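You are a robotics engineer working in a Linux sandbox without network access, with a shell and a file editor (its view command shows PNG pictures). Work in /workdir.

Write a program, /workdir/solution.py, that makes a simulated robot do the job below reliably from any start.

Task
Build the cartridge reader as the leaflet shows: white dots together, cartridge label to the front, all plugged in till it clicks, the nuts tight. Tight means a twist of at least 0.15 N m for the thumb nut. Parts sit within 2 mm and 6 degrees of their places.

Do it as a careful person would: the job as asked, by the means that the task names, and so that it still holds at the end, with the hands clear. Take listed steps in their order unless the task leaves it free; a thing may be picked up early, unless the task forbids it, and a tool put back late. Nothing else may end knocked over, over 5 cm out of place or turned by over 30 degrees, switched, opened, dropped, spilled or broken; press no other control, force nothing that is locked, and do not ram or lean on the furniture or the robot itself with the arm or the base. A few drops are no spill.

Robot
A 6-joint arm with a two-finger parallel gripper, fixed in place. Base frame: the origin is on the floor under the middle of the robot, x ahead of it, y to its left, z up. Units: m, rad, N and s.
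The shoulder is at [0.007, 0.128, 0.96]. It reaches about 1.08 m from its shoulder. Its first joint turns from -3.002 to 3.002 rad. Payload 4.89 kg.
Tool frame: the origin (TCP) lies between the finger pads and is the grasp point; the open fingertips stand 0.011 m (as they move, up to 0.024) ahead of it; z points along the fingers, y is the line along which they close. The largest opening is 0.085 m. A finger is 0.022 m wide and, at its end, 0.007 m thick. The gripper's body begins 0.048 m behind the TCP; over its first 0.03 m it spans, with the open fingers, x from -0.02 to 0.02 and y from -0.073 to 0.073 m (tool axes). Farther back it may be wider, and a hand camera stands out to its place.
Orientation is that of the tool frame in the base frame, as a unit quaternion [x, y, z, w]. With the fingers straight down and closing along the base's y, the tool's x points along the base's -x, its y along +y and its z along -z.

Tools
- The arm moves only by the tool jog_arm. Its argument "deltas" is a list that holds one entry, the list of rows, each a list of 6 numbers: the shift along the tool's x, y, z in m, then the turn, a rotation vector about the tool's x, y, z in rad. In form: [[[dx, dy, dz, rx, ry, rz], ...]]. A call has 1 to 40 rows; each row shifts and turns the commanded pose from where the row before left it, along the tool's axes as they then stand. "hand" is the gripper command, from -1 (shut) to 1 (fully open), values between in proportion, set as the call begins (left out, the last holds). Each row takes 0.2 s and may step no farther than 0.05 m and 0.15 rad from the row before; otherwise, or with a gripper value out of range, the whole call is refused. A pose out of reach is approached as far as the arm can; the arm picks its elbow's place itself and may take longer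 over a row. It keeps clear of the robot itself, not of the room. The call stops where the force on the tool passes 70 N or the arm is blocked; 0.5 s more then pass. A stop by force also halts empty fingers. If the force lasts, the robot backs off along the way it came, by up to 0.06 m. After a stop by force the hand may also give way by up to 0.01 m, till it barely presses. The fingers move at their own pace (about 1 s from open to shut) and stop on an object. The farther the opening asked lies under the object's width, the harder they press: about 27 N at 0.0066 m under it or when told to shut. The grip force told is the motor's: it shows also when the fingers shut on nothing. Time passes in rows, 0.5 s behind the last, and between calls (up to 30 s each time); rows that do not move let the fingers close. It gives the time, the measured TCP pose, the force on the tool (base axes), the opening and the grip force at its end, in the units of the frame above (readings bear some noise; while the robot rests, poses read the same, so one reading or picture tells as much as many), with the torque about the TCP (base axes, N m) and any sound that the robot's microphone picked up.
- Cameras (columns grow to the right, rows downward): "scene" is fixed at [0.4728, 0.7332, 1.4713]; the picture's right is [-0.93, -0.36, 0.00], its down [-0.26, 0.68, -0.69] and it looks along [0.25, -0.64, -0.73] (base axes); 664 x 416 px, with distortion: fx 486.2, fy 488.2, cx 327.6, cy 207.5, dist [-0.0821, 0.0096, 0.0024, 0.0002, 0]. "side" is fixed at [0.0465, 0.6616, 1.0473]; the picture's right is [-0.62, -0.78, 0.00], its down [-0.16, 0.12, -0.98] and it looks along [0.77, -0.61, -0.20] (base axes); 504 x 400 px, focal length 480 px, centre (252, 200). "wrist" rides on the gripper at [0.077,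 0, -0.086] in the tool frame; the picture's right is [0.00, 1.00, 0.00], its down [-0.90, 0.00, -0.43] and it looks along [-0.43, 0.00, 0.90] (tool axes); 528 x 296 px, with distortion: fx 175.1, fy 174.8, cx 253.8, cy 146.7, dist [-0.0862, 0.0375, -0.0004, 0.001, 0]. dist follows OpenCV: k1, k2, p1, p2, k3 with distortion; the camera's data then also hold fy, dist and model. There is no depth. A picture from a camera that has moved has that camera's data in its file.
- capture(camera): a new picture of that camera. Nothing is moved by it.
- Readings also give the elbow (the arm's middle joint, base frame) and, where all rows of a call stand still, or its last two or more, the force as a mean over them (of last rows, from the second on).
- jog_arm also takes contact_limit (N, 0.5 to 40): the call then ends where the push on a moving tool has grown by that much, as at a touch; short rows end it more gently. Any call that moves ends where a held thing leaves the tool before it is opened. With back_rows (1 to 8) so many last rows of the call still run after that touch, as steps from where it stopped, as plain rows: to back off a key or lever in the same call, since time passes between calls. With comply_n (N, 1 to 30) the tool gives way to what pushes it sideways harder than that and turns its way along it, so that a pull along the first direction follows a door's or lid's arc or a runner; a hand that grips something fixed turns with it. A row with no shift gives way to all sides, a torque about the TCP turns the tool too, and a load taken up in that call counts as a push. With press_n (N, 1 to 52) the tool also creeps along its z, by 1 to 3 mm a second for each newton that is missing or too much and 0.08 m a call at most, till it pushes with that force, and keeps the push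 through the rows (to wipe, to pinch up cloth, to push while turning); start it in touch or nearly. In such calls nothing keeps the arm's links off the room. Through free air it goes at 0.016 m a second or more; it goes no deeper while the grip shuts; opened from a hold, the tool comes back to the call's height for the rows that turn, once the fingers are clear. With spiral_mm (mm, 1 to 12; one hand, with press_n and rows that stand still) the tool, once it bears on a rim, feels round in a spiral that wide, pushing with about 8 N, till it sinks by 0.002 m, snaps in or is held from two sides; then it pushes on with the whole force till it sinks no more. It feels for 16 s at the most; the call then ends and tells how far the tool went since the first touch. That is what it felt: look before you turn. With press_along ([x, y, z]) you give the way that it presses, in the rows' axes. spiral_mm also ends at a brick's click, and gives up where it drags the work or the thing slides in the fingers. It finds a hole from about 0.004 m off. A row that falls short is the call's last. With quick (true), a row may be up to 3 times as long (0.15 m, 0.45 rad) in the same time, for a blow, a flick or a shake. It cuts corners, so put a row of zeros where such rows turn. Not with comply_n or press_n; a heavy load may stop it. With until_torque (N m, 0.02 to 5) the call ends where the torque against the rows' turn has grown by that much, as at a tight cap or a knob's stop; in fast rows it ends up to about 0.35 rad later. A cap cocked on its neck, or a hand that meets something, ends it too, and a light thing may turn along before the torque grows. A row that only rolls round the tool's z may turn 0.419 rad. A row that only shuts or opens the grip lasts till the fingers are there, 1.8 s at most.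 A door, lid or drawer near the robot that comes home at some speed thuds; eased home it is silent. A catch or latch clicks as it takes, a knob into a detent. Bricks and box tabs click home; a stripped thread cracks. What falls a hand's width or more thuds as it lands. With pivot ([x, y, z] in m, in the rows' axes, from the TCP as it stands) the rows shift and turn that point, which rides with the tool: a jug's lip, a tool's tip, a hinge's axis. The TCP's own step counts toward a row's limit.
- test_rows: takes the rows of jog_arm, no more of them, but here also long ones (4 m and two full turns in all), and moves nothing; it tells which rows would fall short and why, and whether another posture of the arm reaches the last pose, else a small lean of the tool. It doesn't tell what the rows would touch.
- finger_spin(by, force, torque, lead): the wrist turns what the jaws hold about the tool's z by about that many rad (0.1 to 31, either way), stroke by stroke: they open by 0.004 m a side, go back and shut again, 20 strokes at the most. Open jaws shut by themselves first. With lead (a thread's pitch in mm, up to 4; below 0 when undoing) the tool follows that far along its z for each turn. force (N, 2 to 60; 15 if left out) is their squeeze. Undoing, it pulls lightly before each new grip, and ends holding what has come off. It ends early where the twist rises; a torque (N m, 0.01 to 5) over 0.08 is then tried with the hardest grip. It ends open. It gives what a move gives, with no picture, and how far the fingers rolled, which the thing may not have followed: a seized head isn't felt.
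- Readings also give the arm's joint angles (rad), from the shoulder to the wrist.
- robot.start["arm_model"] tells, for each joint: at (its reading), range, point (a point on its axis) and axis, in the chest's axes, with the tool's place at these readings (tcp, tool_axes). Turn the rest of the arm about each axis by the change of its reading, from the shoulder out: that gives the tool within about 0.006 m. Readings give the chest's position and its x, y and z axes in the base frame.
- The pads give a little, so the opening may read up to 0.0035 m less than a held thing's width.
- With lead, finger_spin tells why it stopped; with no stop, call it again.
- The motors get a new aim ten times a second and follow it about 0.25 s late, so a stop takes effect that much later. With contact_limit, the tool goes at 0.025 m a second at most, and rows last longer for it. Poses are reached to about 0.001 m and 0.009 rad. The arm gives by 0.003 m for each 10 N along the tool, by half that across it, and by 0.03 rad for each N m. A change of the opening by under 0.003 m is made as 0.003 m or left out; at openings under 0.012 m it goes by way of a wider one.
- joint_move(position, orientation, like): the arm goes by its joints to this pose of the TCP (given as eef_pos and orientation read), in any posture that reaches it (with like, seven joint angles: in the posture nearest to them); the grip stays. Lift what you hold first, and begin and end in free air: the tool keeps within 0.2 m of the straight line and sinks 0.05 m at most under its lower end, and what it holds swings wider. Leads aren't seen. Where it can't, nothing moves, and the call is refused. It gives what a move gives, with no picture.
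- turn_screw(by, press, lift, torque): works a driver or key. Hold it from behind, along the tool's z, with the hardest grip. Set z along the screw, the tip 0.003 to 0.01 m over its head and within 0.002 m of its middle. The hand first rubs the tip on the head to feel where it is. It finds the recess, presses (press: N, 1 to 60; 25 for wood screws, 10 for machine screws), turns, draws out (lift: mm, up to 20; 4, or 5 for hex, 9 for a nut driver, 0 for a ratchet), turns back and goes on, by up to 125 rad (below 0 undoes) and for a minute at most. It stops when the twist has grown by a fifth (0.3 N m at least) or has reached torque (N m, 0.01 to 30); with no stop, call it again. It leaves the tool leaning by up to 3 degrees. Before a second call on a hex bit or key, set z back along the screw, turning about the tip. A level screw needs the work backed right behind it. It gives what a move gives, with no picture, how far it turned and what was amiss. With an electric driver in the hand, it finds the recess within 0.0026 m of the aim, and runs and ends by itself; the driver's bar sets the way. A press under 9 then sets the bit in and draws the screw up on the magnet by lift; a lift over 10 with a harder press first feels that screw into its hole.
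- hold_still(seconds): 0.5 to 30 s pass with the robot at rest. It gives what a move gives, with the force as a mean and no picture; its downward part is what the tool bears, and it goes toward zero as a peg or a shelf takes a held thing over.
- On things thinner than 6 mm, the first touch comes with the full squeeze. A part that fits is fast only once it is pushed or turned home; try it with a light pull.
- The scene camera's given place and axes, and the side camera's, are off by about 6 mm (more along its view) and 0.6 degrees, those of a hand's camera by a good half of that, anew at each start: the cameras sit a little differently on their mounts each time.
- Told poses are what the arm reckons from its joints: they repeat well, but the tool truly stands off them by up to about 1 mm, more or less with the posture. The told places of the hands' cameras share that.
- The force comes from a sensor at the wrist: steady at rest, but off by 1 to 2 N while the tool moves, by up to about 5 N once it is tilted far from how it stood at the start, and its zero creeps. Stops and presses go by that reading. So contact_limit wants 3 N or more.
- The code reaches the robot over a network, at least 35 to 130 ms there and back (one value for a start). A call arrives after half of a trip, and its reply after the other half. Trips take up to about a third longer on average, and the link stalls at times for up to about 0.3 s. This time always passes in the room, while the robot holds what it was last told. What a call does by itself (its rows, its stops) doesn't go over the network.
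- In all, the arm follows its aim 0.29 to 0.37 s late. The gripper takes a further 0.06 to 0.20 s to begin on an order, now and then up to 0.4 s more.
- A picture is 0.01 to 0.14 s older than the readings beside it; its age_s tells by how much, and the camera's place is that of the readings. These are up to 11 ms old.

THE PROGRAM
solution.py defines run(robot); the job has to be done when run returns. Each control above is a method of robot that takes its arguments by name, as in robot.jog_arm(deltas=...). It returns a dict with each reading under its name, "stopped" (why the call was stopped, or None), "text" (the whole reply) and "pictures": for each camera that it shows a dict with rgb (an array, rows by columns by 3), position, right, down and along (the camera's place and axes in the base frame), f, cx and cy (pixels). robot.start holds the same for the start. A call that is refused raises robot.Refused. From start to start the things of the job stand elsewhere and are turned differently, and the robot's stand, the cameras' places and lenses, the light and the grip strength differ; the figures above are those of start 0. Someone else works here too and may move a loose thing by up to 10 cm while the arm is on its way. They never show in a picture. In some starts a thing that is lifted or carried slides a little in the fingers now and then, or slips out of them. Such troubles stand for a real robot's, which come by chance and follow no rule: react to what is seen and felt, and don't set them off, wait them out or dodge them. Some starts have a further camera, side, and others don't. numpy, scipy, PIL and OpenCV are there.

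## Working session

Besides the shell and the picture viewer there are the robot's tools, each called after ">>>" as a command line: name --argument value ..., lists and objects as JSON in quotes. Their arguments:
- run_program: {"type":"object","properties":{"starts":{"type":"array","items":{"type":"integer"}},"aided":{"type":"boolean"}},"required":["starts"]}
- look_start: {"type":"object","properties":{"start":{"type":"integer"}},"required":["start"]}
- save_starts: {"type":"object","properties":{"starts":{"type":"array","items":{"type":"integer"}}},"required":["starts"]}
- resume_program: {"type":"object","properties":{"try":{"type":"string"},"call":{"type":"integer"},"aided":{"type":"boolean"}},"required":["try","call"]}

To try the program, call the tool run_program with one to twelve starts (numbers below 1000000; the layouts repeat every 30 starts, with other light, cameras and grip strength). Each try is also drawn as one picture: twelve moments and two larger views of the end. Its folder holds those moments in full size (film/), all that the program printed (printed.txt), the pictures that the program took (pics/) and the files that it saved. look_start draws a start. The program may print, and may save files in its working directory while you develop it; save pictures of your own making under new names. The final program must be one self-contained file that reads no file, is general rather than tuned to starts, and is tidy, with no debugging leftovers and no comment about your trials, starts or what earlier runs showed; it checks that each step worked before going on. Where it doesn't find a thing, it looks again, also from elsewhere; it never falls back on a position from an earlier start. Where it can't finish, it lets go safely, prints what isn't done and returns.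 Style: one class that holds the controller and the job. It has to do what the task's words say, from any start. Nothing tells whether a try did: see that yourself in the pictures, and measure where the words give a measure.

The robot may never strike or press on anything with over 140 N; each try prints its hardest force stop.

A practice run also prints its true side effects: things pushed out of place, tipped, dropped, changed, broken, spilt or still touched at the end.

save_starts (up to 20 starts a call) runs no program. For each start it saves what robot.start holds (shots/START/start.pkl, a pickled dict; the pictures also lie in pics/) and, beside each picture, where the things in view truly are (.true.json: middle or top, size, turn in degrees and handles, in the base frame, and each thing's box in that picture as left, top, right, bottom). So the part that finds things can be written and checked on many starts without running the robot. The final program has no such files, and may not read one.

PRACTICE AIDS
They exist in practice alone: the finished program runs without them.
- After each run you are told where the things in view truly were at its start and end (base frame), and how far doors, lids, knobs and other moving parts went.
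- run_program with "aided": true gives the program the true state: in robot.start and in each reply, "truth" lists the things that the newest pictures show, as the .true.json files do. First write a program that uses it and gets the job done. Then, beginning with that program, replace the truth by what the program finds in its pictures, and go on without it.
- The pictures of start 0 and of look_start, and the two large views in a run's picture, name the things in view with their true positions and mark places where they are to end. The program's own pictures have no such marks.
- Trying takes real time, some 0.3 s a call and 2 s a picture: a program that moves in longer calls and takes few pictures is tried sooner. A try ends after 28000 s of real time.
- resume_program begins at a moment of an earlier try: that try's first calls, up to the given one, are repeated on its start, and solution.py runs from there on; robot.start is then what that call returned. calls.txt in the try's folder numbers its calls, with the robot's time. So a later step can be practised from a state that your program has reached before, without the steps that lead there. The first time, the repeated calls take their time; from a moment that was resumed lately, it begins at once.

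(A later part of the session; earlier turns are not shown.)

```bash
cd /workdir && sed -n 1,380p head.py
```

```text
from collections import namedtuple
from itertools import product
from types import SimpleNamespace

import cv2
import numpy as np
from scipy.optimize import least_squares, linprog
from scipy.spatial.transform import Rotation, Slerp

cv2.setNumThreads(1)
UP = np.array([0., 0., 1.])
STUDS = np.array([[52., 75, 0], [-52, 75, 0], [52, -75, 0], [-52, -75, 0]])
RINGS = STUDS + UP * 8.6
DOTS = np.array([[8., 66, 8.6], [-28, 66, 8.6], [8, 16, 8.6], [-30, 11, 8.6]])


def frame(place=(0, 0, 0), yaw=0., pitch=0., roll=0.):
    """A 4 x 4 pose from a place (mm) and three angles (degrees)."""
    pose = np.eye(4)
    pose[:3, :3] = Rotation.from_euler('ZYX', [yaw, pitch, roll], degrees=True).as_matrix()
    pose[:3, 3] = place
    return pose


def nudged(pose, step):
    """The pose shifted by step[:3] (mm) and turned by step[3:6] (degrees), along its own axes."""
    change = np.eye(4)
    change[:3, :3] = cv2.Rodrigues(np.radians(step[3:6]))[0]
    change[:3, 3] = step[:3]
    return pose @ change


def step_between(a, b):
    change = np.linalg.inv(a) @ b
    return np.r_[change[:3, 3], Rotation.from_matrix(change[:3, :3]).as_rotvec(degrees=True)]


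def carry(pose, points):
    return np.asarray(points, float) @ pose[:3, :3].T + pose[:3, 3]


def yaw_of(pose):
    return np.degrees(np.arctan2(-pose[0, 1], pose[1, 1]))


def tilt_of(pose):
    return np.degrees(np.arccos(np.clip(pose[2, 2], -1, 1)))


def wrap(angle):
    return (angle + 180) % 360 - 180


def tip_ahead(opening):
    """How far the fingertips stand ahead of the TCP."""
    return np.interp(opening, [15, 25, 35, 45, 60, 85], [24, 23.5, 22.7, 21.4, 18.4, 11.5])


def project(view, points, eye=None):
    """Pixels of points in the base frame; eye corrects the told camera."""
    eye = view.eye if eye is None else eye
    camera = nudged(view.told, eye)
    local = (np.asarray(points, float) - camera[:3, 3]) @ camera[:3, :3]
    x, y = np.moveaxis(np.clip(local[..., :2] / np.maximum(local[..., 2:], 1), -2, 2), -1, 0)
    k1, k2, p1, p2, k3 = view.dist
    r2 = x * x + y * y
    radial = 1 + r2 * (k1 + r2 * (k2 + r2 * k3))
    bent = np.stack([x * radial + 2 * p1 * x * y + p2 * (r2 + 2 * x * x),
                     y * radial + 2 * p2 * x * y + p1 * (r2 + 2 * y * y)], -1)
    return bent * view.focal * (1 + eye[8] / 100) + view.centre + eye[6:8]


def make_view(picture, gap, opening, eye, gains):
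    """A picture of the hand camera, whose told place lies by gap off the arm's readings."""
    told = frame(np.array(picture['position']) * 1000 - gap)
    u, _, vt = np.linalg.svd(np.array([picture['right'], picture['down'], picture['along']]).T)
    told[:3, :3] = u @ vt
    view = SimpleNamespace(
        rgb=np.asarray(picture['rgb'], np.float32) * gains, told=told, tool=told @ np.linalg.inv(MOUNT), eye=eye,
        opening=opening, focal=np.array([picture['f'], picture.get('fy', picture['f'])]),
        centre=np.array([picture['cx'], picture['cy']]), dist=picture.get('dist', np.zeros(5)))
    view.free, view.shades = unhidden(view), shades(view.rgb)
    return view


def unhidden(view):
    """The mask of the pixels that the gripper doesn't cover."""
    half, tip = view.opening / 2, tip_ahead(view.opening)
    pad = [(x, half + y, tip - z) for x in (-11, 11) for y, z in ((0, 0), (8, 0), (0, 38), (14, 38))]
    link = [(x, y, z) for x in (-18, 18) for y, z in ((half, tip - 38), (half + 28, tip - 40), (80, -55), (80, -70), (8, -55))]
    body = [(x, y, z) for x, z in ((20, -46), (-20, -46), (40, -70)) for y in (-75, 75)]
    free = np.ones(view.rgb.shape[:2], np.uint8)
    for solid in (pad, link, body):
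        for side in (1, -1):
            pixels = project(view, carry(view.tool, np.array(solid) * [1, side, 1]))
            cv2.fillConvexPoly(free, cv2.convexHull(pixels.round().astype(np.int32)), 0)
    return cv2.erode(free, np.ones((5, 5), np.uint8), borderValue=0)


def plan(view, pose, half, step):
    """The view laid onto the xy plane of pose, and where that is seen; rows go with x, columns with y."""
    n = np.round(np.broadcast_to(half, 2) / step).astype(int)
    x, y = np.mgrid[-n[0]:n[0] + 1, -n[1]:n[1] + 1] * step
    pixels = project(view, carry(pose, np.stack([x, y, 0 * x], -1))).astype(np.float32)
    return (cv2.remap(view.rgb, pixels, None, cv2.INTER_CUBIC),
            cv2.remap(view.free, pixels, None, cv2.INTER_NEAREST) > 0)


def spot_mark(view, pose, point, outer, inner, reach):
    """The pixel of a bright ring or dot that lies within reach of a point of the board, or None."""
    step, margin = .4, outer + 2
    around = pose @ frame(point)
    image, seen = plan(view, around, margin + reach, step)
    n = round(margin / step)
    radius = np.hypot(*np.mgrid[-n:n + 1, -n:n + 1]) * step
    shape = cv2.GaussianBlur(((radius < outer) & (radius >= inner)).astype(np.float32), (0, 0), 1.8)
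    match = cv2.matchTemplate(image @ np.float32([1, 1, -.5]), shape, cv2.TM_CCOEFF_NORMED)
    i, j = np.unravel_index(match.argmax(), match.shape)
    if match[i, j] < .75 or not 0 < min(i, j) <= max(i, j) < len(match) - 1:
        return None
    if seen[i:i + 2 * n, j:j + 2 * n].mean() < .95:
        return None
    peak = [k + (a - c) / (a + c - 2 * b) / 2 - len(match) // 2
            for k, (a, b, c) in ((i, match[i - 1:i + 2, j]), (j, match[i, j - 1:j + 2]))]
    return project(view, carry(around, [peak[0] * step, peak[1] * step, 0]))


def board_marks(view, pose, reach):
    marks = [(point, spot_mark(view, pose, point, 6.6, 2.5, reach)) for point in RINGS]
    if reach <= 3:
        marks += [(point, spot_mark(view, pose, point, 2.2, 0, reach)) for point in DOTS]
    return [(view, point, pixel) for point, pixel in marks if pixel is not None]


def box(x, y, at=(0, 0), corner=0):
    """The outline of a rectangle, x by y, with rounded corners if asked."""
    angles = np.radians([[a + b for b in ((0, 45, 90) if corner else (45,))] for a in (0, 90, 180, 270)])
    signs = np.array([[1, 1], [-1, 1], [-1, -1], [1, -1]])[:, None]
    arcs = corner * np.stack([np.cos(angles), np.sin(angles)], -1)
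    return (signs * [x / 2 - corner, y / 2 - corner] + arcs).reshape(-1, 2) + at


def disc(diameter, at=(0, 0)):
    angles = np.linspace(0, 2 * np.pi, 16 if diameter > 6 else 10, endpoint=False)
    return np.c_[np.cos(angles), np.sin(angles)] * diameter / 2 * (1 + 3.3 / len(angles) ** 2) + at


def corners(solid):
    outline, low, high = solid[:3]
    return np.r_[np.c_[outline, np.full(len(outline), low)], np.c_[outline, np.full(len(outline), high)]]


def coverage(grid, polygons):
    """How much of each pixel lies inside all of the convex polygons."""
    lines = []
    for polygon in polygons:
        hull = cv2.convexHull(polygon.astype(np.float32))[:, 0]
        edge = np.roll(hull, -1, 0) - hull
        normal = edge[:, ::-1] * np.float32([-1, 1]) / (np.hypot(*edge.T)[:, None] + 1e-9)
        lines.append(np.c_[normal, -(normal * hull).sum(1)])
    return np.clip((np.concatenate(lines) @ grid).min(0) + .5, 0, 1)


def faces(grid, solids, to_pixels, height):
    """Each pixel's share of the background and of each solid's side and end, seen from that height."""
    shares = np.zeros((1 + 2 * len(solids), grid.shape[1]), np.float32)
    shares[0] = 1
    for k, solid in enumerate(solids):
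        low, high = solid[1:3]
        bottom, top = np.split(to_pixels(corners(solid)), 2)
        if high > low:
            layers = [[np.r_[bottom, top]], [top] if height > high else [bottom] if height < low else []]
        elif height < low:
            layers = []
        else:
            layers = [[bottom], [bottom, top]] if high < low else [[], [top]]
        for index, polygons in enumerate(layers, 1 + 2 * k):
            if polygons:
                cover = coverage(grid, polygons)
                shares[:index] *= 1 - cover
                shares[index] = cover
    return shares


def smooth(images, sigma):
    return np.array([cv2.GaussianBlur(image, (0, 0), sigma) for image in images])


def patches_of(views, solids, pose):
    """The parts of the views around a model, with each pixel's place in an ideal camera."""
    points = carry(pose, np.concatenate([corners(solid) for solid in solids]))
    patches = []
    for view in views:
        pixels = project(view, points)
        left, top = np.maximum(pixels.min(0) - 8, 0).astype(int)
        right, bottom = np.minimum(pixels.max(0) + 9, view.free.shape[::-1]).astype(int)
        if min(right - left, bottom - top) < 12:
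            continue
        focal, centre = view.focal * (1 + view.eye[8] / 100), view.centre + view.eye[6:8]
        lens = np.array([[focal[0], 0, centre[0]], [0, focal[1], centre[1]], [0, 0, 1]])
        raw = np.mgrid[top:bottom, left:right][::-1].reshape(2, -1).T.astype(np.float32)
        ideal = cv2.undistortPoints(raw[:, None], lens, view.dist)[:, 0] * focal[0]
        patches.append(SimpleNamespace(
            rgb=view.rgb[top:bottom, left:right].transpose(2, 0, 1).copy(), free=view.free[top:bottom, left:right],
            grid=np.float32([*ideal.T, np.ones(len(ideal))]), focal=focal[0], camera=nudged(view.told, view.eye)))
    return patches


def render(patch, solids, pose):
    local = np.linalg.inv(patch.camera) @ pose

    def to_pixels(points):
        points = carry(local, points)
        return points[:, :2] / points[:, 2:] * patch.focal

    height = np.linalg.inv(local)[2, 3]
    return faces(patch.grid, solids, to_pixels, height).reshape(-1, *patch.free.shape)


def paint(patch, image, shares):
    """The colours, slowly varying over each face, that explain the image best."""
    flat, free = shares.reshape(len(shares), -1), patch.free.ravel()
    pixels = image.reshape(3, -1).T
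    colours = np.linalg.solve((flat * free) @ flat.T + .1 * np.eye(len(flat)),
                              (flat * free) @ pixels + .1 * pixels.mean(0)).astype(np.float32)
    rest = image - (colours.T @ flat).reshape(image.shape)
    fields = np.broadcast_to(colours[:, :, None, None], (len(flat), *image.shape)).copy()
    for field, share in zip(fields, shares):
        pure = np.float32(share > .93) * patch.free
        if pure.sum() > 30:
            local = smooth([*(rest * pure), pure], 2.5)
            field += local[:3] / (local[3] + .01)
    return fields


def fit(patches, solids, start, slack, blurs=(1.5, 1.5, 1, 1, .5, .5, 0, 0, 0, 0)):
    """The pose near start in which the model explains the patches best, and the misfit that is left.

    slack tells how far each of the pose's six figures is expected to be off.
    """
    slack = np.array(slack, float)
    size = max(np.abs(solid[0]).max() for solid in solids)
    probes = np.diag([.2] * 3 + [10 / size] * 3)[slack > 0]
    pose, misfit = start, 0
    for blur in blurs:
        sigma = np.hypot(.7, blur)
        stiffness = np.diag(slack[slack > 0] ** -2.)
        pull = -stiffness @ step_between(start, pose)[slack > 0]
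        misfit = 0
        for patch in patches:
            image = smooth(patch.rgb, blur) if blur else patch.rgb
            sharp = render(patch, solids, pose)
            shares = smooth(sharp, sigma)
            fields = paint(patch, image, shares)
            rest = image - np.einsum('kij,kcij->cij', shares, fields)
            changes = [render(patch, solids, nudged(pose, probe)) - sharp for probe in probes]
            slopes = np.array([smooth(np.einsum('kij,kcij->cij', change, fields), sigma).ravel() / probe.sum()
                               for change, probe in zip(changes, probes)])
            squares = (rest ** 2).sum(0)
            weights = np.tile((patch.free / (squares + 30 ** 2)).ravel(), 3) / sigma ** 2
            stiffness += (slopes * weights) @ slopes.T
            pull += (slopes * weights) @ rest.ravel()
            misfit += (patch.free * np.log1p(squares / 30 ** 2)).sum()
        step = np.zeros(6)
        step[slack > 0] = 1.4 * np.linalg.solve(stiffness, pull)
        pose = nudged(pose, step)
    return SimpleNamespace(pose=pose, misfit=misfit)


def shades(rgb):
    """Masks of the colours that tell the things apart."""
    hue, strength, value = cv2.split(cv2.cvtColor(cv2.GaussianBlur(rgb, (0, 0), .6), cv2.COLOR_RGB2HSV))

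    def tint(low, high, least):
        return ((hue - low) % 360 < high - low) & (strength > least) & (value > 60)

    mat, table = tint(190, 214.5, .5), tint(125, 190, .17)
    grey = (strength * value < 55) & ~table
    dark, white, brass = grey & (value < 125), (strength < .33) & (value > 140) & ~table, tint(30, 90, .12)
    return dict(
        mat=mat, table=table, ground=mat | table, grey=grey, dark=dark, dim=value < 145,
        white=white, brass=brass | grey & (value > 215), shiny=brass | white,
        clear=tint(125, 220, .1) & (value > 90) & ~dark, slate=tint(200, 235, .15) & ~mat, navy=tint(214.5, 245, .2),
        purple=tint(240, 300, .2), red=tint(-22, 12, .25), orange=tint(13, 33, .45))


def shade_plans(views, names, pose, half, step):
    """Top views of some colours' masks on the xy plane of pose, each place taken from the nearest views."""
    n = np.round(np.broadcast_to(half, 2) / step).astype(int)
    x, y = np.mgrid[-n[0]:n[0] + 1, -n[1]:n[1] + 1] * step
    points = carry(pose, np.stack([x, y, 0 * x], -1))
    sums, total = np.zeros((len(names), *x.shape)), 1e-40
    for view in views:
        pixels = project(view, points).astype(np.float32)
        weight = cv2.remap(view.free, pixels, None, cv2.INTER_NEAREST) * ((points - view.told[:3, 3]) ** 2).sum(-1) ** -4.
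        sums += [cv2.remap(np.float32(view.shades[name]), pixels, None, cv2.INTER_LINEAR) * weight for name in names]
        total += weight
    return np.float32(sums / total)


def search(views, kind, middle, half, on_ground=True):
    """Places around middle that look like that kind of thing: (score, pose), best first."""
    solids = [(*solid[:3], solid[3] if on_ground or solid[3] != 'clear' else None) for solid in MODELS[kind]]
    first = next(solid for solid in solids if solid[3])
    size = np.hypot(*first[0].T).max() + 7
    step = 1.25 if size < 50 else 2.5
    around = first[3] if not on_ground else 'clear' if kind in ('cover', 'cartridge') else 'ground'
    names = [*sorted({solid[3] for solid in solids if solid[3]}), around]
    n = round(size / step)
    plans = shade_plans(views, names, frame([*middle[:2], middle[2] + first[2]]), np.add(half, n * step), step)
    if not on_ground:
        plans[-1] = 1 - plans[-1]
    yaws = [0] if kind in ROUND else np.arange(0, 360, 10 if size < 50 else 5)
    scores = []
    for yaw in yaws:
        labels = np.zeros((2 * n + 1, 2 * n + 1), np.uint8)
        for outline, _, _, name in solids:
            pixels = outline @ frame(yaw=yaw)[1::-1, :2].T / step + n
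            cv2.fillConvexPoly(labels, (pixels * 16).round().astype(np.int32), names.index(name) + 1 if name else 99, shift=4)
        away = cv2.distanceTransform(np.uint8(labels == 0), cv2.DIST_L2, 3) * step
        labels[(away > 2.5) & (away < 6.5)] = len(names)
        masks = [np.float32(labels == k + 1) for k in range(len(names))]
        scores.append(np.prod([
            (cv2.matchTemplate(plan, mask / mask.sum(), cv2.TM_CCORR) + .02) ** min(1, mask.sum() * step ** 2 / 70)
            for plan, mask in zip(plans, masks)], 0))
    best = np.max(scores, 0)
    peaks = []
    while len(peaks) < 8 and best.max() > .15:
        i, j = np.unravel_index(best.argmax(), best.shape)
        place = middle + np.r_[(np.array([i, j]) - np.array(best.shape) // 2) * step, 0]
        peaks.append((float(best[i, j]), frame(place, yaws[np.argmax([score[i, j] for score in scores])])))
        cv2.circle(best, (int(j), int(i)), round(size / step * .7), 0, -1)
    return peaks


def colour_balance(view):
    """The gains that give the mat and the table their usual colours."""
    return np.float32([150, 275, 318]) / sum(np.median(view.rgb[view.shades[name] & (view.free > 0)], 0) for name in ('mat', 'table'))


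def adjust(marks, pose, slack, eye_slack=None):
    """The board's pose that fits its marks, the camera's corrections if they may vary too, and the miss in pixels."""
    eye = marks[0][0].eye

    def corrections(x):
        return eye if eye_slack is None else x[6:] * eye_slack

    def misses(x):
        board = nudged(pose, x[:6] * slack)
        return np.concatenate([project(view, carry(board, point), corrections(x)) - pixel
                               for view, point, pixel in marks] + [.15 * x])

    start = np.zeros(6) if eye_slack is None else np.r_[np.zeros(6), eye / eye_slack]
    best = least_squares(misses, start, loss='soft_l1', f_scale=.3)
    return nudged(pose, best.x[:6] * slack), corrections(best.x), np.sqrt(np.mean(best.fun[:2 * len(marks)] ** 2))


def read_dot(views, kind, pose, slack):
    """The exact pose of a chip or module by its white dot, or None where that doesn't show."""
    point = next(np.r_[outline.mean(0), high] for outline, _, high, name in MODELS[kind] if name == 'white')
    marks = [(view, point, spot_mark(view, pose, point, 2.2, 0, 3.4)) for view in views]
    marks = [mark for mark in marks if mark[2] is not None]
    if len(marks) < .7 * len(views):
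        return None
    pose, _, miss = adjust(marks, pose, np.array(slack))
    return pose if miss < .6 else None


def read_rim(views, kind, pose, slack):
    """The exact pose of a plate by its rim, a bright line on the cover and an edge of colour on the board, or None."""
    outward = np.repeat([[1., 0, 0], [-1, 0, 0], [0, 1, 0], [0, -1, 0]], 12, 0)
    along = outward[:, [1, 0, 2]] * np.tile(np.linspace(-.8, .8, 12), 4)[:, None]
    half, middle = RIMS[kind]
    rim = (outward + along) * half + middle
    for reach in (14, 8, 4, 2):
        across = carry(pose, rim[:, None] + outward[:, None] * np.arange(-reach - 2, reach + 2.1, .25)[:, None])
        hits = []
        for view in views:
            pixels = project(view, across).astype(np.float32)
            red, green, _ = cv2.split(cv2.remap(view.rgb, pixels, None, cv2.INTER_CUBIC))
```

```bash
cd /workdir && sed -n 380,460p head.py
```

```text
            red, green, _ = cv2.split(cv2.remap(view.rgb, pixels, None, cv2.INTER_CUBIC))
            if kind == 'cover':
                ridge = red[:, 8:-8] - np.maximum(red[:, :-16], red[:, 16:])
            else:
                purple = np.cumsum(np.clip(red - green, -70, 15), 1)
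                ridge = (2 * purple[:, 8:-8] - purple[:, :-16] - purple[:, 16:]) / 8
            free = cv2.remap(view.free, pixels, None, cv2.INTER_NEAREST)
            ridge = ridge * free[:, :-16] * free[:, 16:]
            hits += [(nudged(view.told, view.eye)[:3, 3], across[k, 8 + ridge[k].argmax()], rim[k], outward[k])
                     for k in np.flatnonzero(ridge.max(1) > 15)]
        if len(hits) < 6 * len(views):
            return None
        cameras, points, rims, normals = np.swapaxes(hits, 0, 1)

        def misses(x):
            start, end = carry(np.linalg.inv(nudged(pose, x * slack)), [cameras, points])
            met = start + (end - start) * ((rims - start) / (end - start))[:, 2:]
            return np.r_[((met - rims) * normals).sum(1), .3 * x]

        best = least_squares(misses, np.zeros(6), loss='soft_l1', f_scale=.3)
        pose = nudged(pose, best.x * slack)
    return pose if (np.abs(best.fun[:-6]) < .6).sum() >= 14 * len(views) else None


def tube_contrast(views, cover):
    """How plainly the faintest of the clear cover's four tubes shows, were the cover in that pose."""
    contrasts = []
    for stud in STUDS:
        plans = [plan(view, cover @ frame(stud + [-40, 0, 23]), 8, 1.) for view in views]
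        spreads = [image[..., 0].std() for image, seen in plans if seen.all()]
        contrasts += [np.median(spreads)] if spreads else []
    return min(contrasts, default=0)


def room_map(views, pose, half, name, step=2.):
    """Top view of where any of the views shows bare ground of that name."""
    n = round(half / step)
    x, y = np.mgrid[-n:n + 1, -n:n + 1] * step
    points = carry(pose, np.stack([x, y, 0 * x], -1))
    bare = [cv2.remap(view.shades[name] * view.free, project(view, points).astype(np.float32), None, cv2.INTER_NEAREST)
            for view in views]
    return points, np.max(bare, 0)


MODELS = dict(
    base=[(box(126, 172, corner=6), 0, 10, 'slate'), (box(6.4, 70.4, (-59, 0)), 10, 10, None)],
    spacer=[(disc(13.2), 0, 9.8, 'white'), (disc(5.4), 9.8, 0, None)],
    board=[(box(124, 170), 7, 8.6, 'purple'), (box(17, 62, (40, 0)), 8.6, 20.6, 'grey')]
    + [(disc(13.2, stud[:2]), 8.6, 8.6, 'brass') for stud in STUDS],
    chip=[(box(16, 35), 0, 5.3, None), (box(13.4, 36.2), 4.8, 8.2, 'dark'),
          (box(4.7, 21, (0, -3.2)), 8.2, 8.2, None), (disc(4.4, (0, 14.3)), 8.2, 8.2, 'white')],
    display=[(box(25.6, 32.3), 4.5, 8.2, None), (box(27.3, 42), 8.2, 9.6, 'red'),
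             (disc(4.3, (0, 17.4)), 9.6, 9.6, 'white'), (box(19.4, 32.7, (0, -2.8)), 9.6, 12.3, 'grey')],
    controller=[(box(18, 41), 1, 8.2, None), (box(18, 44.5), 8.2, 9.8, 'navy'),
                (disc(4.4, (0, 17.9)), 9.8, 9.8, 'white'), (box(8.2, 8.2, (0, .9)), 9.8, 10.3, 'dim'),
                (box(7, 8.6, (0, -18.5)), 9.8, 12.4, 'grey')],
    cover=[(box(18.6, 61.4), 25, 33.6, 'dark'), (box(11.4, 54.2), 33.6, 25.5, 'clear')],
    nut=[(disc(21.3), 3.8, 11.8, 'shiny'), (disc(5.5), 11.8, 2, 'dim')],
    cartridge=[(box(8.7, 51.5), 5.5, 58, 'orange'), (box(2.8, 14.2, (-2.3, 0)), 58, 58, 'white')],
    knob=[(disc(19.7), 0, 14.5, 'red')])
# What else stands in the fingers' way: the mat with its pegs and ribs, studs, sockets, the shaft, the clear plate.
BULK = dict(
    mat=[(box(300, 640, (-10, 0)), -4, 0)] + [(box(3, 3, (-110, y)), 0, 5) for y in (-66, -22, 22, 66)]
    + [(box(90, 3, (65, y)), 0, 7) for y in (155, 275)],
    base=[(box(4, 4, stud[:2]), 10, 56) for stud in STUDS],
    board=[(box(17, 37, (x, 42)), 8.6, 12.6) for x in (8, -28)]
    + [(box(18, 42, (8, -10)), 8.6, 17), (box(26, 33, (-30, -10)), 8.6, 17), (box(6, 6, (-12, -50)), 8.6, 47)],
    cover=[(box(126, 172, (-40, 0)), 22, 24)])
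ROUND = ('spacer', 'nut', 'knob')
PLATES = ('board', 'cover')
RIMS = dict(board=((62, 85, 0), (0, 0, 8.6)), cover=((62.75, 85.75, 0), (-40, 0, 24.1)))
# The parts that stand on two rows of pins: half the distance between the rows, and half their length.
PINS = dict(chip=(7.6, 17), display=(11.4, 15), controller=(7.6, 19))
MOUNT = frame((76.8, 0, -86), 90, 0, -25.49)
```

```bash
cd /workdir && sed -n 1,390p job.py
```

```text
# Each kind is gripped across its x, with the fingertips at tips. It shows with at least that score, may slide in the
# fingers by play, goes that deep into its seat and takes that push to click.
Kind = namedtuple('Kind', 'tips width score play depth push')
KINDS = dict(
    spacer=Kind((0, 0, 1.5), 12.5, .55, 1.5, 46, 0), board=Kind((40, 0, 10.5), 16.5, .18, 0, 36, 0),
    chip=Kind((0, 0, 4.5), 16, .45, .6, 4, 24), display=Kind((0, 0, 6), 26.8, .2, .6, 7, 26),
    controller=Kind((0, 0, 5.5), 18.4, .18, .6, 7, 26), cover=Kind((0, 0, 26), 18.7, .28, 0, 35, 0),
    nut=Kind((0, 0, 3), 20, .42, 1, 10, 0), knob=Kind((0, 0, 5), 19.5, .5, 1, 12, 20),
    cartridge=Kind((0, 0, 42), 9, .25, .8, 32, 25))
# The leaflet's steps: each part's place in the frame of the base, whose x points to the back.
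STEPS = [*(('spacer', (x, y, 10)) for x, y, _ in STUDS), ('board', (0, 0, 12.9)), ('chip', (8, 42, 22)),
         ('chip', (-28, 42, 22)), ('display', (-30, -10, 23.5)), ('controller', (8, -10, 23.5)), ('cover', (40, 0, 21.2)),
         *(('nut', (x, y, 46)) for x, y, _ in STUDS), ('knob', (-12, -50, 48.5)), ('cartridge', (40, 0, 24.5))]
# Where a plug is tried, across and along its seat.
PROBES = [(0, 0), (.9, 0), (-.9, 0), (0, 1.3), (0, -1.3), (.9, 1.3), (-.9, -1.3), (.9, -1.3), (-.9, 1.3)]
BENCH = 744


class Unfinished(Exception):
    """The job can't go on."""


class Setback(Exception):
    """The part at hand has to be fetched anew."""


def hand_pose(place, heading, lean=0.):
    """The tool pointing down, turned to a heading and leant about its closing line."""
    return frame(place, heading, 180 + lean)


def shifted(pose, shift):
    return frame(shift) @ pose


def swing(place):
    """The first joint's angle with the tool above a place."""
    x, y = place[0] - 60, place[1]
    return np.degrees(np.arctan2(y, x) - np.arcsin(133 / max(np.hypot(x, y), 200)))


def twist(pose):
    """The tool's heading away from the middle of the wrist's range."""
    return wrap(yaw_of(pose) - swing(pose[:3, 3]))


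def overreach(pose):
    """By how much the arm would have to be longer for a pose."""
    x, y, z = carry(pose, [0, 0, -242]) - [60, 0, 960]
    return np.hypot(np.sqrt(max(x * x + y * y - 133 ** 2, 0)) - 100, z) - 803


def within_reach(pose, tip):
    """The tool's pose, leant outward about its fingertips where the arm wouldn't reach it from above."""
    tips = carry(pose, UP * tip)
    lean = nudged(frame(tips), np.r_[0, 0, 0, np.cross(tips, UP) / np.hypot(*tips[:2])]) @ frame(-tips)
    for _ in range(30):
        if max(overreach(pose), overreach(nudged(pose, [0, 0, -80, 0, 0, 0]))) > 0:
            pose = lean @ pose
    return pose


def apart(a, b):
    return np.hypot(*(a[:2, 3] - b[:2, 3]))


def grip_on(kind, side):
    """The tool's pose in the frame of a part that it grips."""
    return hand_pose(KINDS[kind].tips + UP * tip_ahead(KINDS[kind].width), side)


def squared(held, kind):
    """A part's pose in the tool's frame, once the pads have turned its sides flat against them."""
    pivot = frame(carry(held, KINDS[kind].tips + UP * 4))
    turn = np.degrees(np.cross(held[:3, 0], [0, np.sign(held[1, 0]), 0]))
    return nudged(pivot, np.r_[0, 0, 0, turn]) @ np.linalg.inv(pivot) @ held


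def level_grip(kind, part):
    """For a round part that leans or lies: an upright grip, from which leaning the hand stands the part up."""
    half = MODELS[kind][0][2] / 2
    middle, axis, tilt = carry(part, UP * half), part[:3, 2], tilt_of(part)
    heading = np.degrees(np.arctan2(-axis[1], -axis[0]))
    if abs(wrap(heading - swing(middle))) > (90 if tilt > 60 else 155):
        heading, tilt = heading + 180, -min(tilt, 180 - tilt)
        tilt = 180 + tilt if tilt < -60 else tilt
    part = frame(middle, heading, -tilt, 0) @ frame(UP * -half, -90)
    return part, hand_pose(middle + UP * 19, heading) @ frame((5 if tilt > 60 else 0, 0, 0))


def grips(kind, part, yaw):
    """The ways to grip a part: its pose, turned from yaw in steps if it is round, and the tool's."""
    if kind not in ROUND:
        return [(part, part @ grip_on(kind, side)) for side in (90, -90)]
    if tilt_of(part) > 1:
        return [level_grip(kind, part)]
    parts = [frame(part[:3, 3], yaw + turn) for turn in range(0, 360, 15)]
    parts = [part for part in parts if abs(twist(part @ grip_on(kind, 90))) < 98]
    return [(part, part @ grip_on(kind, 90)) for part in parts]


def finger_sweep(tool, width, opening):
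    """Points on the underside of the room that the fingers and their links take while they close to a width."""
    tips = [(x, y, 0) for x in np.linspace(-11, 11, 9) for y in np.linspace(width / 2 + 1, opening / 2 + 7.5, 6)]
    links = [(x, opening / 2 + y, -z) for x in np.linspace(-18, 18, 9)
             for y, z in ((11, 18), (14, 36), (19, 38), (24, 41), (28, 44), (32, 50), (33, 56))]
    side = np.array(tips + links) + UP * tip_ahead(width)
    return carry(tool, np.r_[side, side * [1, -1, 1]])


class Builder:
    """Moves the arm, finds the parts with the hand camera and builds the cartridge reader."""

    def __init__(self, robot):
        self.robot, self.reply = robot, robot.start
        self.aim, self.adrift, self.told = self.tool, True, ''
        self.eye, self.gains, self.gaps = np.zeros(9), np.ones(3, np.float32), []
        self.base = self.mat = None
        self.overview, self.surveys, self.struck_off, self.standing = [], 0, [], {}
        self.views, self.held, self.lost, self.bumps, self.slides = [], None, None, [], 0
        self.done = []

    # The arm

    @property
    def tool(self):
        pose = frame(np.array(self.reply['eef_pos']) * 1000)
        pose[:3, :3] = Rotation.from_quat(self.reply['orientation']).as_matrix()
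        return pose

    @property
    def opening(self):
        return self.reply['width'] * 1000

    def call(self, control, **arguments):
        self.reply = getattr(self.robot, control)(**arguments)
        self.told += self.reply['text']
        if self.reply['stopped'] or 'out of reach' in self.reply['text'] or {'press_n', 'lead'} & set(arguments):
            self.aim, self.adrift = self.tool, True
        if self.held and (self.opening < KINDS[self.held.kind].width - 5 or 'left the tool' in self.reply['text']):
            self.aim, self.adrift, self.lost = self.tool, True, (self.tool @ self.held.pose)[:3, 3]
            raise Setback('it slipped out of the fingers')
        return not self.reply['stopped']

    def move(self, goal, stride=45, opening=None, **options):
        """Goes straight to the goal, turning the wrist within its range. Tells whether it got there."""
        ends = np.array([self.aim, goal])
        headings = [swing(pose[:3, 3]) + twist(pose) for pose in ends]
        leans = Rotation.from_matrix([(pose @ hand_pose(0, heading).T)[:3, :3] for heading, pose in zip(headings, ends)])
        way, lean = np.linalg.norm(np.diff(ends[:, :3, 3], axis=0)), np.degrees((leans[0].inv() * leans[1]).magnitude())
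        rolls_only = way + lean + 180 - tilt_of(goal) < 1e-4
        count = int(max(way / stride, (np.ptp(headings) + lean) / (23 if rolls_only else 8))) + 1
        poses = []
        for share in np.linspace(0, 1, count + 1):
            pose = frame([1 - share, share] @ ends[:, :3, 3])
            pose[:3, :3] = Slerp([0, 1], leans)(share).as_matrix()
            poses.append(pose @ hand_pose(0, np.interp(share, [0, 1], headings)))
        rows = [(step_between(a, b) * np.repeat([1e-3, np.pi / 180], 3)).round(7).tolist() for a, b in zip(poses, poses[1:])]
        rows.append([0.] * 6)
        if opening is not None:
            options['hand'] = opening / 42.5 - 1
        self.aim = goal
        return all(self.call('jog_arm', deltas=[rows[k:k + 38]], **options) for k in range(0, len(rows), 38))

    def settle(self, goal):
        """Goes to a pose close by in free air, exactly, also where a stop has left the aim uncertain."""
        if self.adrift:
            self.move(goal)
            self.adrift = False
            try:
                self.call('joint_move', position=(goal[:3, 3] / 1000).tolist(), like=self.reply['joint angles'],
                          orientation=Rotation.from_matrix(goal[:3, :3]).as_quat().tolist())
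            except self.robot.Refused:
                self.adrift = True
        elif np.abs(step_between(self.aim, goal)).max() > .01:
            self.move(goal)

    def travel(self, goal, opening=None):
        """Goes to a pose by a way on which the fingers and what they hold clear the studs."""
        hanging = 24 if self.opening < 80 or (opening or 85) < 80 else 12
        if self.held:
            hanging = max(hanging, self.held.pose[2, 3])
        level = (BENCH if self.base is None else self.base[2, 3]) + 70 + hanging
        if apart(self.aim, goal) > 3 or abs(wrap(yaw_of(goal) - yaw_of(self.aim))) > 5:
            if self.aim[2, 3] < level - .1:
                self.move(shifted(self.aim, UP * (level - self.aim[2, 3])), 30)
            self.move(shifted(goal, UP * max(level - goal[2, 3], 0)), opening=opening)
        elif opening is not None:
            self.move(goal, opening=opening)
        self.settle(goal)

    def feel(self, goal, limit=6):
        """Goes gently to the goal or to the first touch. Tells how far short it ends."""
        self.move(goal, 5, contact_limit=limit)
        return np.linalg.norm(self.tool[:3, 3] - goal[:3, 3])

    def press(self, force, **options):
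        """Pushes straight down."""
        self.call('jog_arm', deltas=[[[0.] * 6] * 8], press_n=force, press_along=(-self.aim[2, :3]).tolist(), **options)

    def set_opening(self, opening):
        self.call('jog_arm', deltas=[[[0.] * 6]], hand=min(opening, 85) / 42.5 - 1)

    def let_go(self):
        """Opens a little and draws the fingers back along their length."""
        if self.held:
            kind, self.held = self.held.kind, None
            self.set_opening(max(self.opening, KINDS[kind].width) + (14 if kind in PLATES else 7))
            self.move(nudged(self.aim, [0, 0, -35, 0, 0, 0]), 12)

    # Seeing

    def look(self):
        picture = self.robot.capture(camera='wrist')['pictures']['wrist']
        self.gaps.append(np.array(picture['position']) * 1000 - (self.tool @ MOUNT)[:3, 3])
        return make_view(picture, np.mean(self.gaps, 0), self.opening, self.eye, self.gains)

    def look_from(self, pose):
        while overreach(pose) > 0:
            pose = shifted(pose, -5 * pose[:3, 3] * [1, 1, 0] / np.hypot(*pose[:2, 3]))
        self.travel(pose, None if self.opening > 80 else 85)
        return self.look()

    def look_around(self, place, height=82):
        """Four views of a place, one from each side."""
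        above = np.r_[place[:2], self.base[2, 3] + height]
        turns = [-135, -45, 45, 135][::-1 if twist(self.aim) > 0 else 1]
        self.views = [self.look_from(hand_pose(above, swing(above) + turn)) for turn in turns]
        return self.views

    def has(self, kind):
        return any(name == kind for name, _ in self.done)

    def relief(self, points, least=0):
        """The height of the known things under points; only of those that are at least that wide."""
        things = [('mat', self.mat), ('base', self.base), *self.standing.items()]
        things += [(kind, self.base @ frame(place)) for kind, place in self.done]
        height = np.full(points.shape[:-1], self.mat[2, 3] - 4)
        for kind, pose in things:
            local = carry(np.linalg.inv(pose), points)[..., :2]
            for outline, low, high, *_ in MODELS.get(kind, []) + BULK.get(kind, []):
                under = ((local > outline.min(0) - 1.2) & (local < outline.max(0) + 1.2)).all(-1)
                if np.ptp(outline, axis=0).min() >= least:
                    height = np.where(under, np.maximum(height, pose[2, 3] + max(low, high)), height)
        return height

    def find_base(self):
        """Finds the base roughly, from high above the bench."""
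        for x, y in ((600, 90), (500, -150), (500, 300), (700, -150), (700, 300)):
            view = self.look_from(hand_pose([x, y, BENCH + 356], 0, -8))
            if min(view.shades['mat'].mean(), view.shades['table'].mean()) < .01:
                continue
            self.gains = self.gains * colour_balance(view)
            found = search([self.look()], 'base', np.array([x + 130., y, BENCH]), (280, 330))
            if found and found[0][0] > .65:
                self.base = frame(found[0][1][:3, 3], wrap(2 * yaw_of(found[0][1])) / 2)
                return
        raise Unfinished("the base wasn't found")

    def calibrate(self):
        """Works out how the hand camera truly sits, from views of the board's rings."""
        for _ in range(3):
            rough = self.locate('board')[:3, 3]
            place, views = rough + UP * 9, list(self.views)
            for turn, angle, lean, height in ((-60, 40, -30, 107), (0, 10, 0, 150), (60, 40, -30, 107), (90, 15, 0, 87)):
                pose = hand_pose(place + UP * height, swing(place) + turn, lean)
                camera = carry(pose, [77, 0, -86]) - place
                back = frame(yaw=yaw_of(pose))[:3, 0] * camera[2] * np.tan(np.radians(angle))
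                views.append(self.look_from(shifted(pose, -back - camera * [1, 1, 0])))
            for _, pose in search(views[:4], 'board', rough, (20, 20))[:1]:
                if self.read_board(views, pose, np.array([5, 5, 5, .5, .5, .5, 1, 1, 1])) is not None:
                    return
            self.eye[:] = 0
        raise Unfinished("the hand camera couldn't be checked against the board")

    def read_board(self, views, pose, eye_slack=None):
        """The board's exact pose by its rings and dots, or None where they don't agree."""
        for reach in (18, 8, 3, 2):
            marks = [mark for view in (views[:4] if reach > 8 else views) for mark in board_marks(view, pose, reach)]
            if len(marks) < 6:
                return None
            pose, self.eye[:], miss = adjust(marks, pose, np.full(6, 10), eye_slack)
        purple = shade_plans(views, ['purple'], pose @ frame(UP * 8.6), (55, 80), 4.).mean()
        return pose if miss < .5 and len(marks) >= 3 * len(views) and purple > .2 else None

    def measure_base(self):
        """Finds the bare base exactly, with its yellow strip at the front."""
        solids = MODELS['base']
        for _ in range(3):
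            views = self.look_around(self.base[:3, 3], 112)
            starts = [frame(pose[:3, 3], yaw_of(pose) + turn) for turn in (0, 180)
                      for _, pose in search(views, 'base', self.base[:3, 3], (40, 40))[:1]]
            strips = [shade_plans(views, ['brass'], pose @ frame((-59, 0, 10)), (8, 30), 1.).mean() for pose in starts]
            if max(strips, default=0) < .2:
                self.find_base()
                continue
            start = starts[np.argmax(strips)]
            self.base = fit(patches_of(views, solids, start), solids, start, (5, 5, 5, 0, 0, 3), (3, 2, 1, 1, .5, 0, 0)).pose
            if self.track_base([]):
                self.mat = self.base
                return
        raise Unfinished("the base's studs weren't found")

    def track_base(self, things):
        """Follows the base with these things on it: by the uppermost plate, else by its studs. Tells whether it could."""
        for kind, place in [thing for thing in things if thing[0] in PLATES][-1:]:
            pose = self.measure(kind, self.base @ frame(place))
            down = pose is not None and pose[2, 3] < self.base[2, 3] + place[2] + 22 and tilt_of(pose) < 6
            if down:
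                base = frame([*carry(pose, np.negative(place))[:2], self.base[2, 3]], yaw_of(pose))
                self.note('track', 'base', kind, step_between(self.base, base)[[0, 1, 5]].round(2), round(pose[2, 3] - base[2, 3] - place[2], 1))
                self.base = base
            return down
        base, found = self.base, []
        for _ in range(2):
            base = fit(patches_of(self.views, MODELS['base'], base), MODELS['base'], base, (5, 5, 0, 0, 0, 3), (3, 2, 1, .5)).pose
        for stud in STUDS:
            spaced = any(np.allclose(place[:2], stud[:2]) for _, place in things)
            solids = [(disc(13.2), 10, 19.8), (disc(4), 19.8, 55)] if spaced else [(disc(4), 10, 55)]
            found.append(fit(patches_of(self.views, solids, base @ frame(stud)), solids, base @ frame(stud), (2, 2, 0, 0, 0, 0)).pose[:3, 3])
        best = least_squares(lambda x: (carry(base @ frame((*x[:2], 0), x[2]), STUDS) - found).ravel(), np.zeros(3))
        agreed = np.abs(best.fun).max() < 1.2
        self.note('track', 'base', step_between(self.base, base @ frame((*best.x[:2], 0), best.x[2]))[[0, 1, 5]].round(2), np.abs(best.fun).max().round(2))
        if agreed:
            self.base = base @ frame((*best.x[:2], 0), best.x[2])
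        return agreed

    def survey(self):
        """Takes pictures of the whole bench; each time from other places."""
        heading = (0, 25, -25)[self.surveys % 3]
        stations = [(x, y * side) for x, side in ((-160, 1), (-10, -1)) for y in (280, 0, -280)]
        camera = hand_pose(UP * 156, heading) @ frame((-77, 0, 0))
        self.overview = [self.look_from(self.base @ frame((x + 20 * (self.surveys % 2), y, 0)) @ camera) for x, y in stations]
        self.surveys, self.struck_off = self.surveys + 1, []
        self.list_standing()

    def list_standing(self):
        """Notes the tall loose parts, which the fingers have to stay clear of."""
        self.standing = {kind: pose for kind in ('cover', 'cartridge') if not self.has(kind)
                         for pose in self.sightings(self.overview, kind, self.base[:3, 3], (220, 460))[:1]}
        if 'cover' in self.standing:
            nearest = sorted(self.overview, key=lambda view: apart(view.told, self.standing['cover']))[:2]
            exact = read_cover(nearest, self.standing['cover'], np.array([5, 5, 2, 2, 2, 5]))
            self.standing.update({} if exact is None else {'cover': exact})

    def sightings(self, views, kind, middle, half, least=1.):
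        """Where the views show loose parts of a kind on the bench, the likeliest first."""
        found = [pose for score, pose in search(views, kind, np.r_[middle[:2], self.base[2, 3]], half)
                 if score > KINDS[kind].score * least]
        if kind == 'cover':
            found = [(tube_contrast(views, pose), pose) for turn in (0, 180) for pose in (pose @ frame(yaw=turn) for pose in found)]
            return [pose for contrast, pose in sorted(found, key=lambda pair: -pair[0]) if contrast > 8]
        return [pose for pose in found if (np.abs(step_between(self.base, pose)[:2]) > [63, 86]).any()]

    def strays(self, kind):
        """Where the latest views show loose parts of a kind on top of the work."""
        top = self.relief(self.base[:3, 3], 100)
        return [pose for score, pose in search(self.views, kind, np.r_[self.base[:2, 3], top], (75, 95), False)
                if score > KINDS[kind].score and self.relief(pose[:3, 3], 100) == top
                and all(apart(pose, self.base @ frame(place)) > 9 for name, place in self.done if name == kind)]

    def locate(self, kind):
        """Hovers above a loose part of that kind, with four views of it at hand, and tells its rough pose."""
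        last_survey = self.surveys + 3
        while True:
            if self.lost is not None:
                place, self.lost, strayed = self.lost, None, kind not in PLATES
            else:
                least = .7 if self.surveys > last_survey - 2 else 1
                places = [pose[:3, 3] for pose in self.sightings(self.overview, kind, carry(self.base, [-10, 0, 0]), (220, 460), least)
                          if all(apart(pose, other) > 8 for name, other in self.struck_off if name == kind)]
                if not places:
                    if self.surveys == last_survey:
                        raise Unfinished(f"the {kind} wasn't found")
                    self.survey()
                    continue
                place, strayed = places[0], False
                self.struck_off += [(kind, frame(place))] * (self.mat is not None)
            for _ in range(3):
                self.look_around(place)
                found = self.sightings(self.views, kind, place, (120, 120)) or strayed and self.strays(kind)
                if not found:
                    break
                pose = min(found, key=lambda pose: apart(pose, frame(place)))
                if apart(pose, frame(place)) < 20:
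                    self.struck_off += [(kind, pose)] * (self.mat is not None)
                    return pose
                place = pose[:3, 3]
            self.struck_off.append((kind, frame(place)))
```

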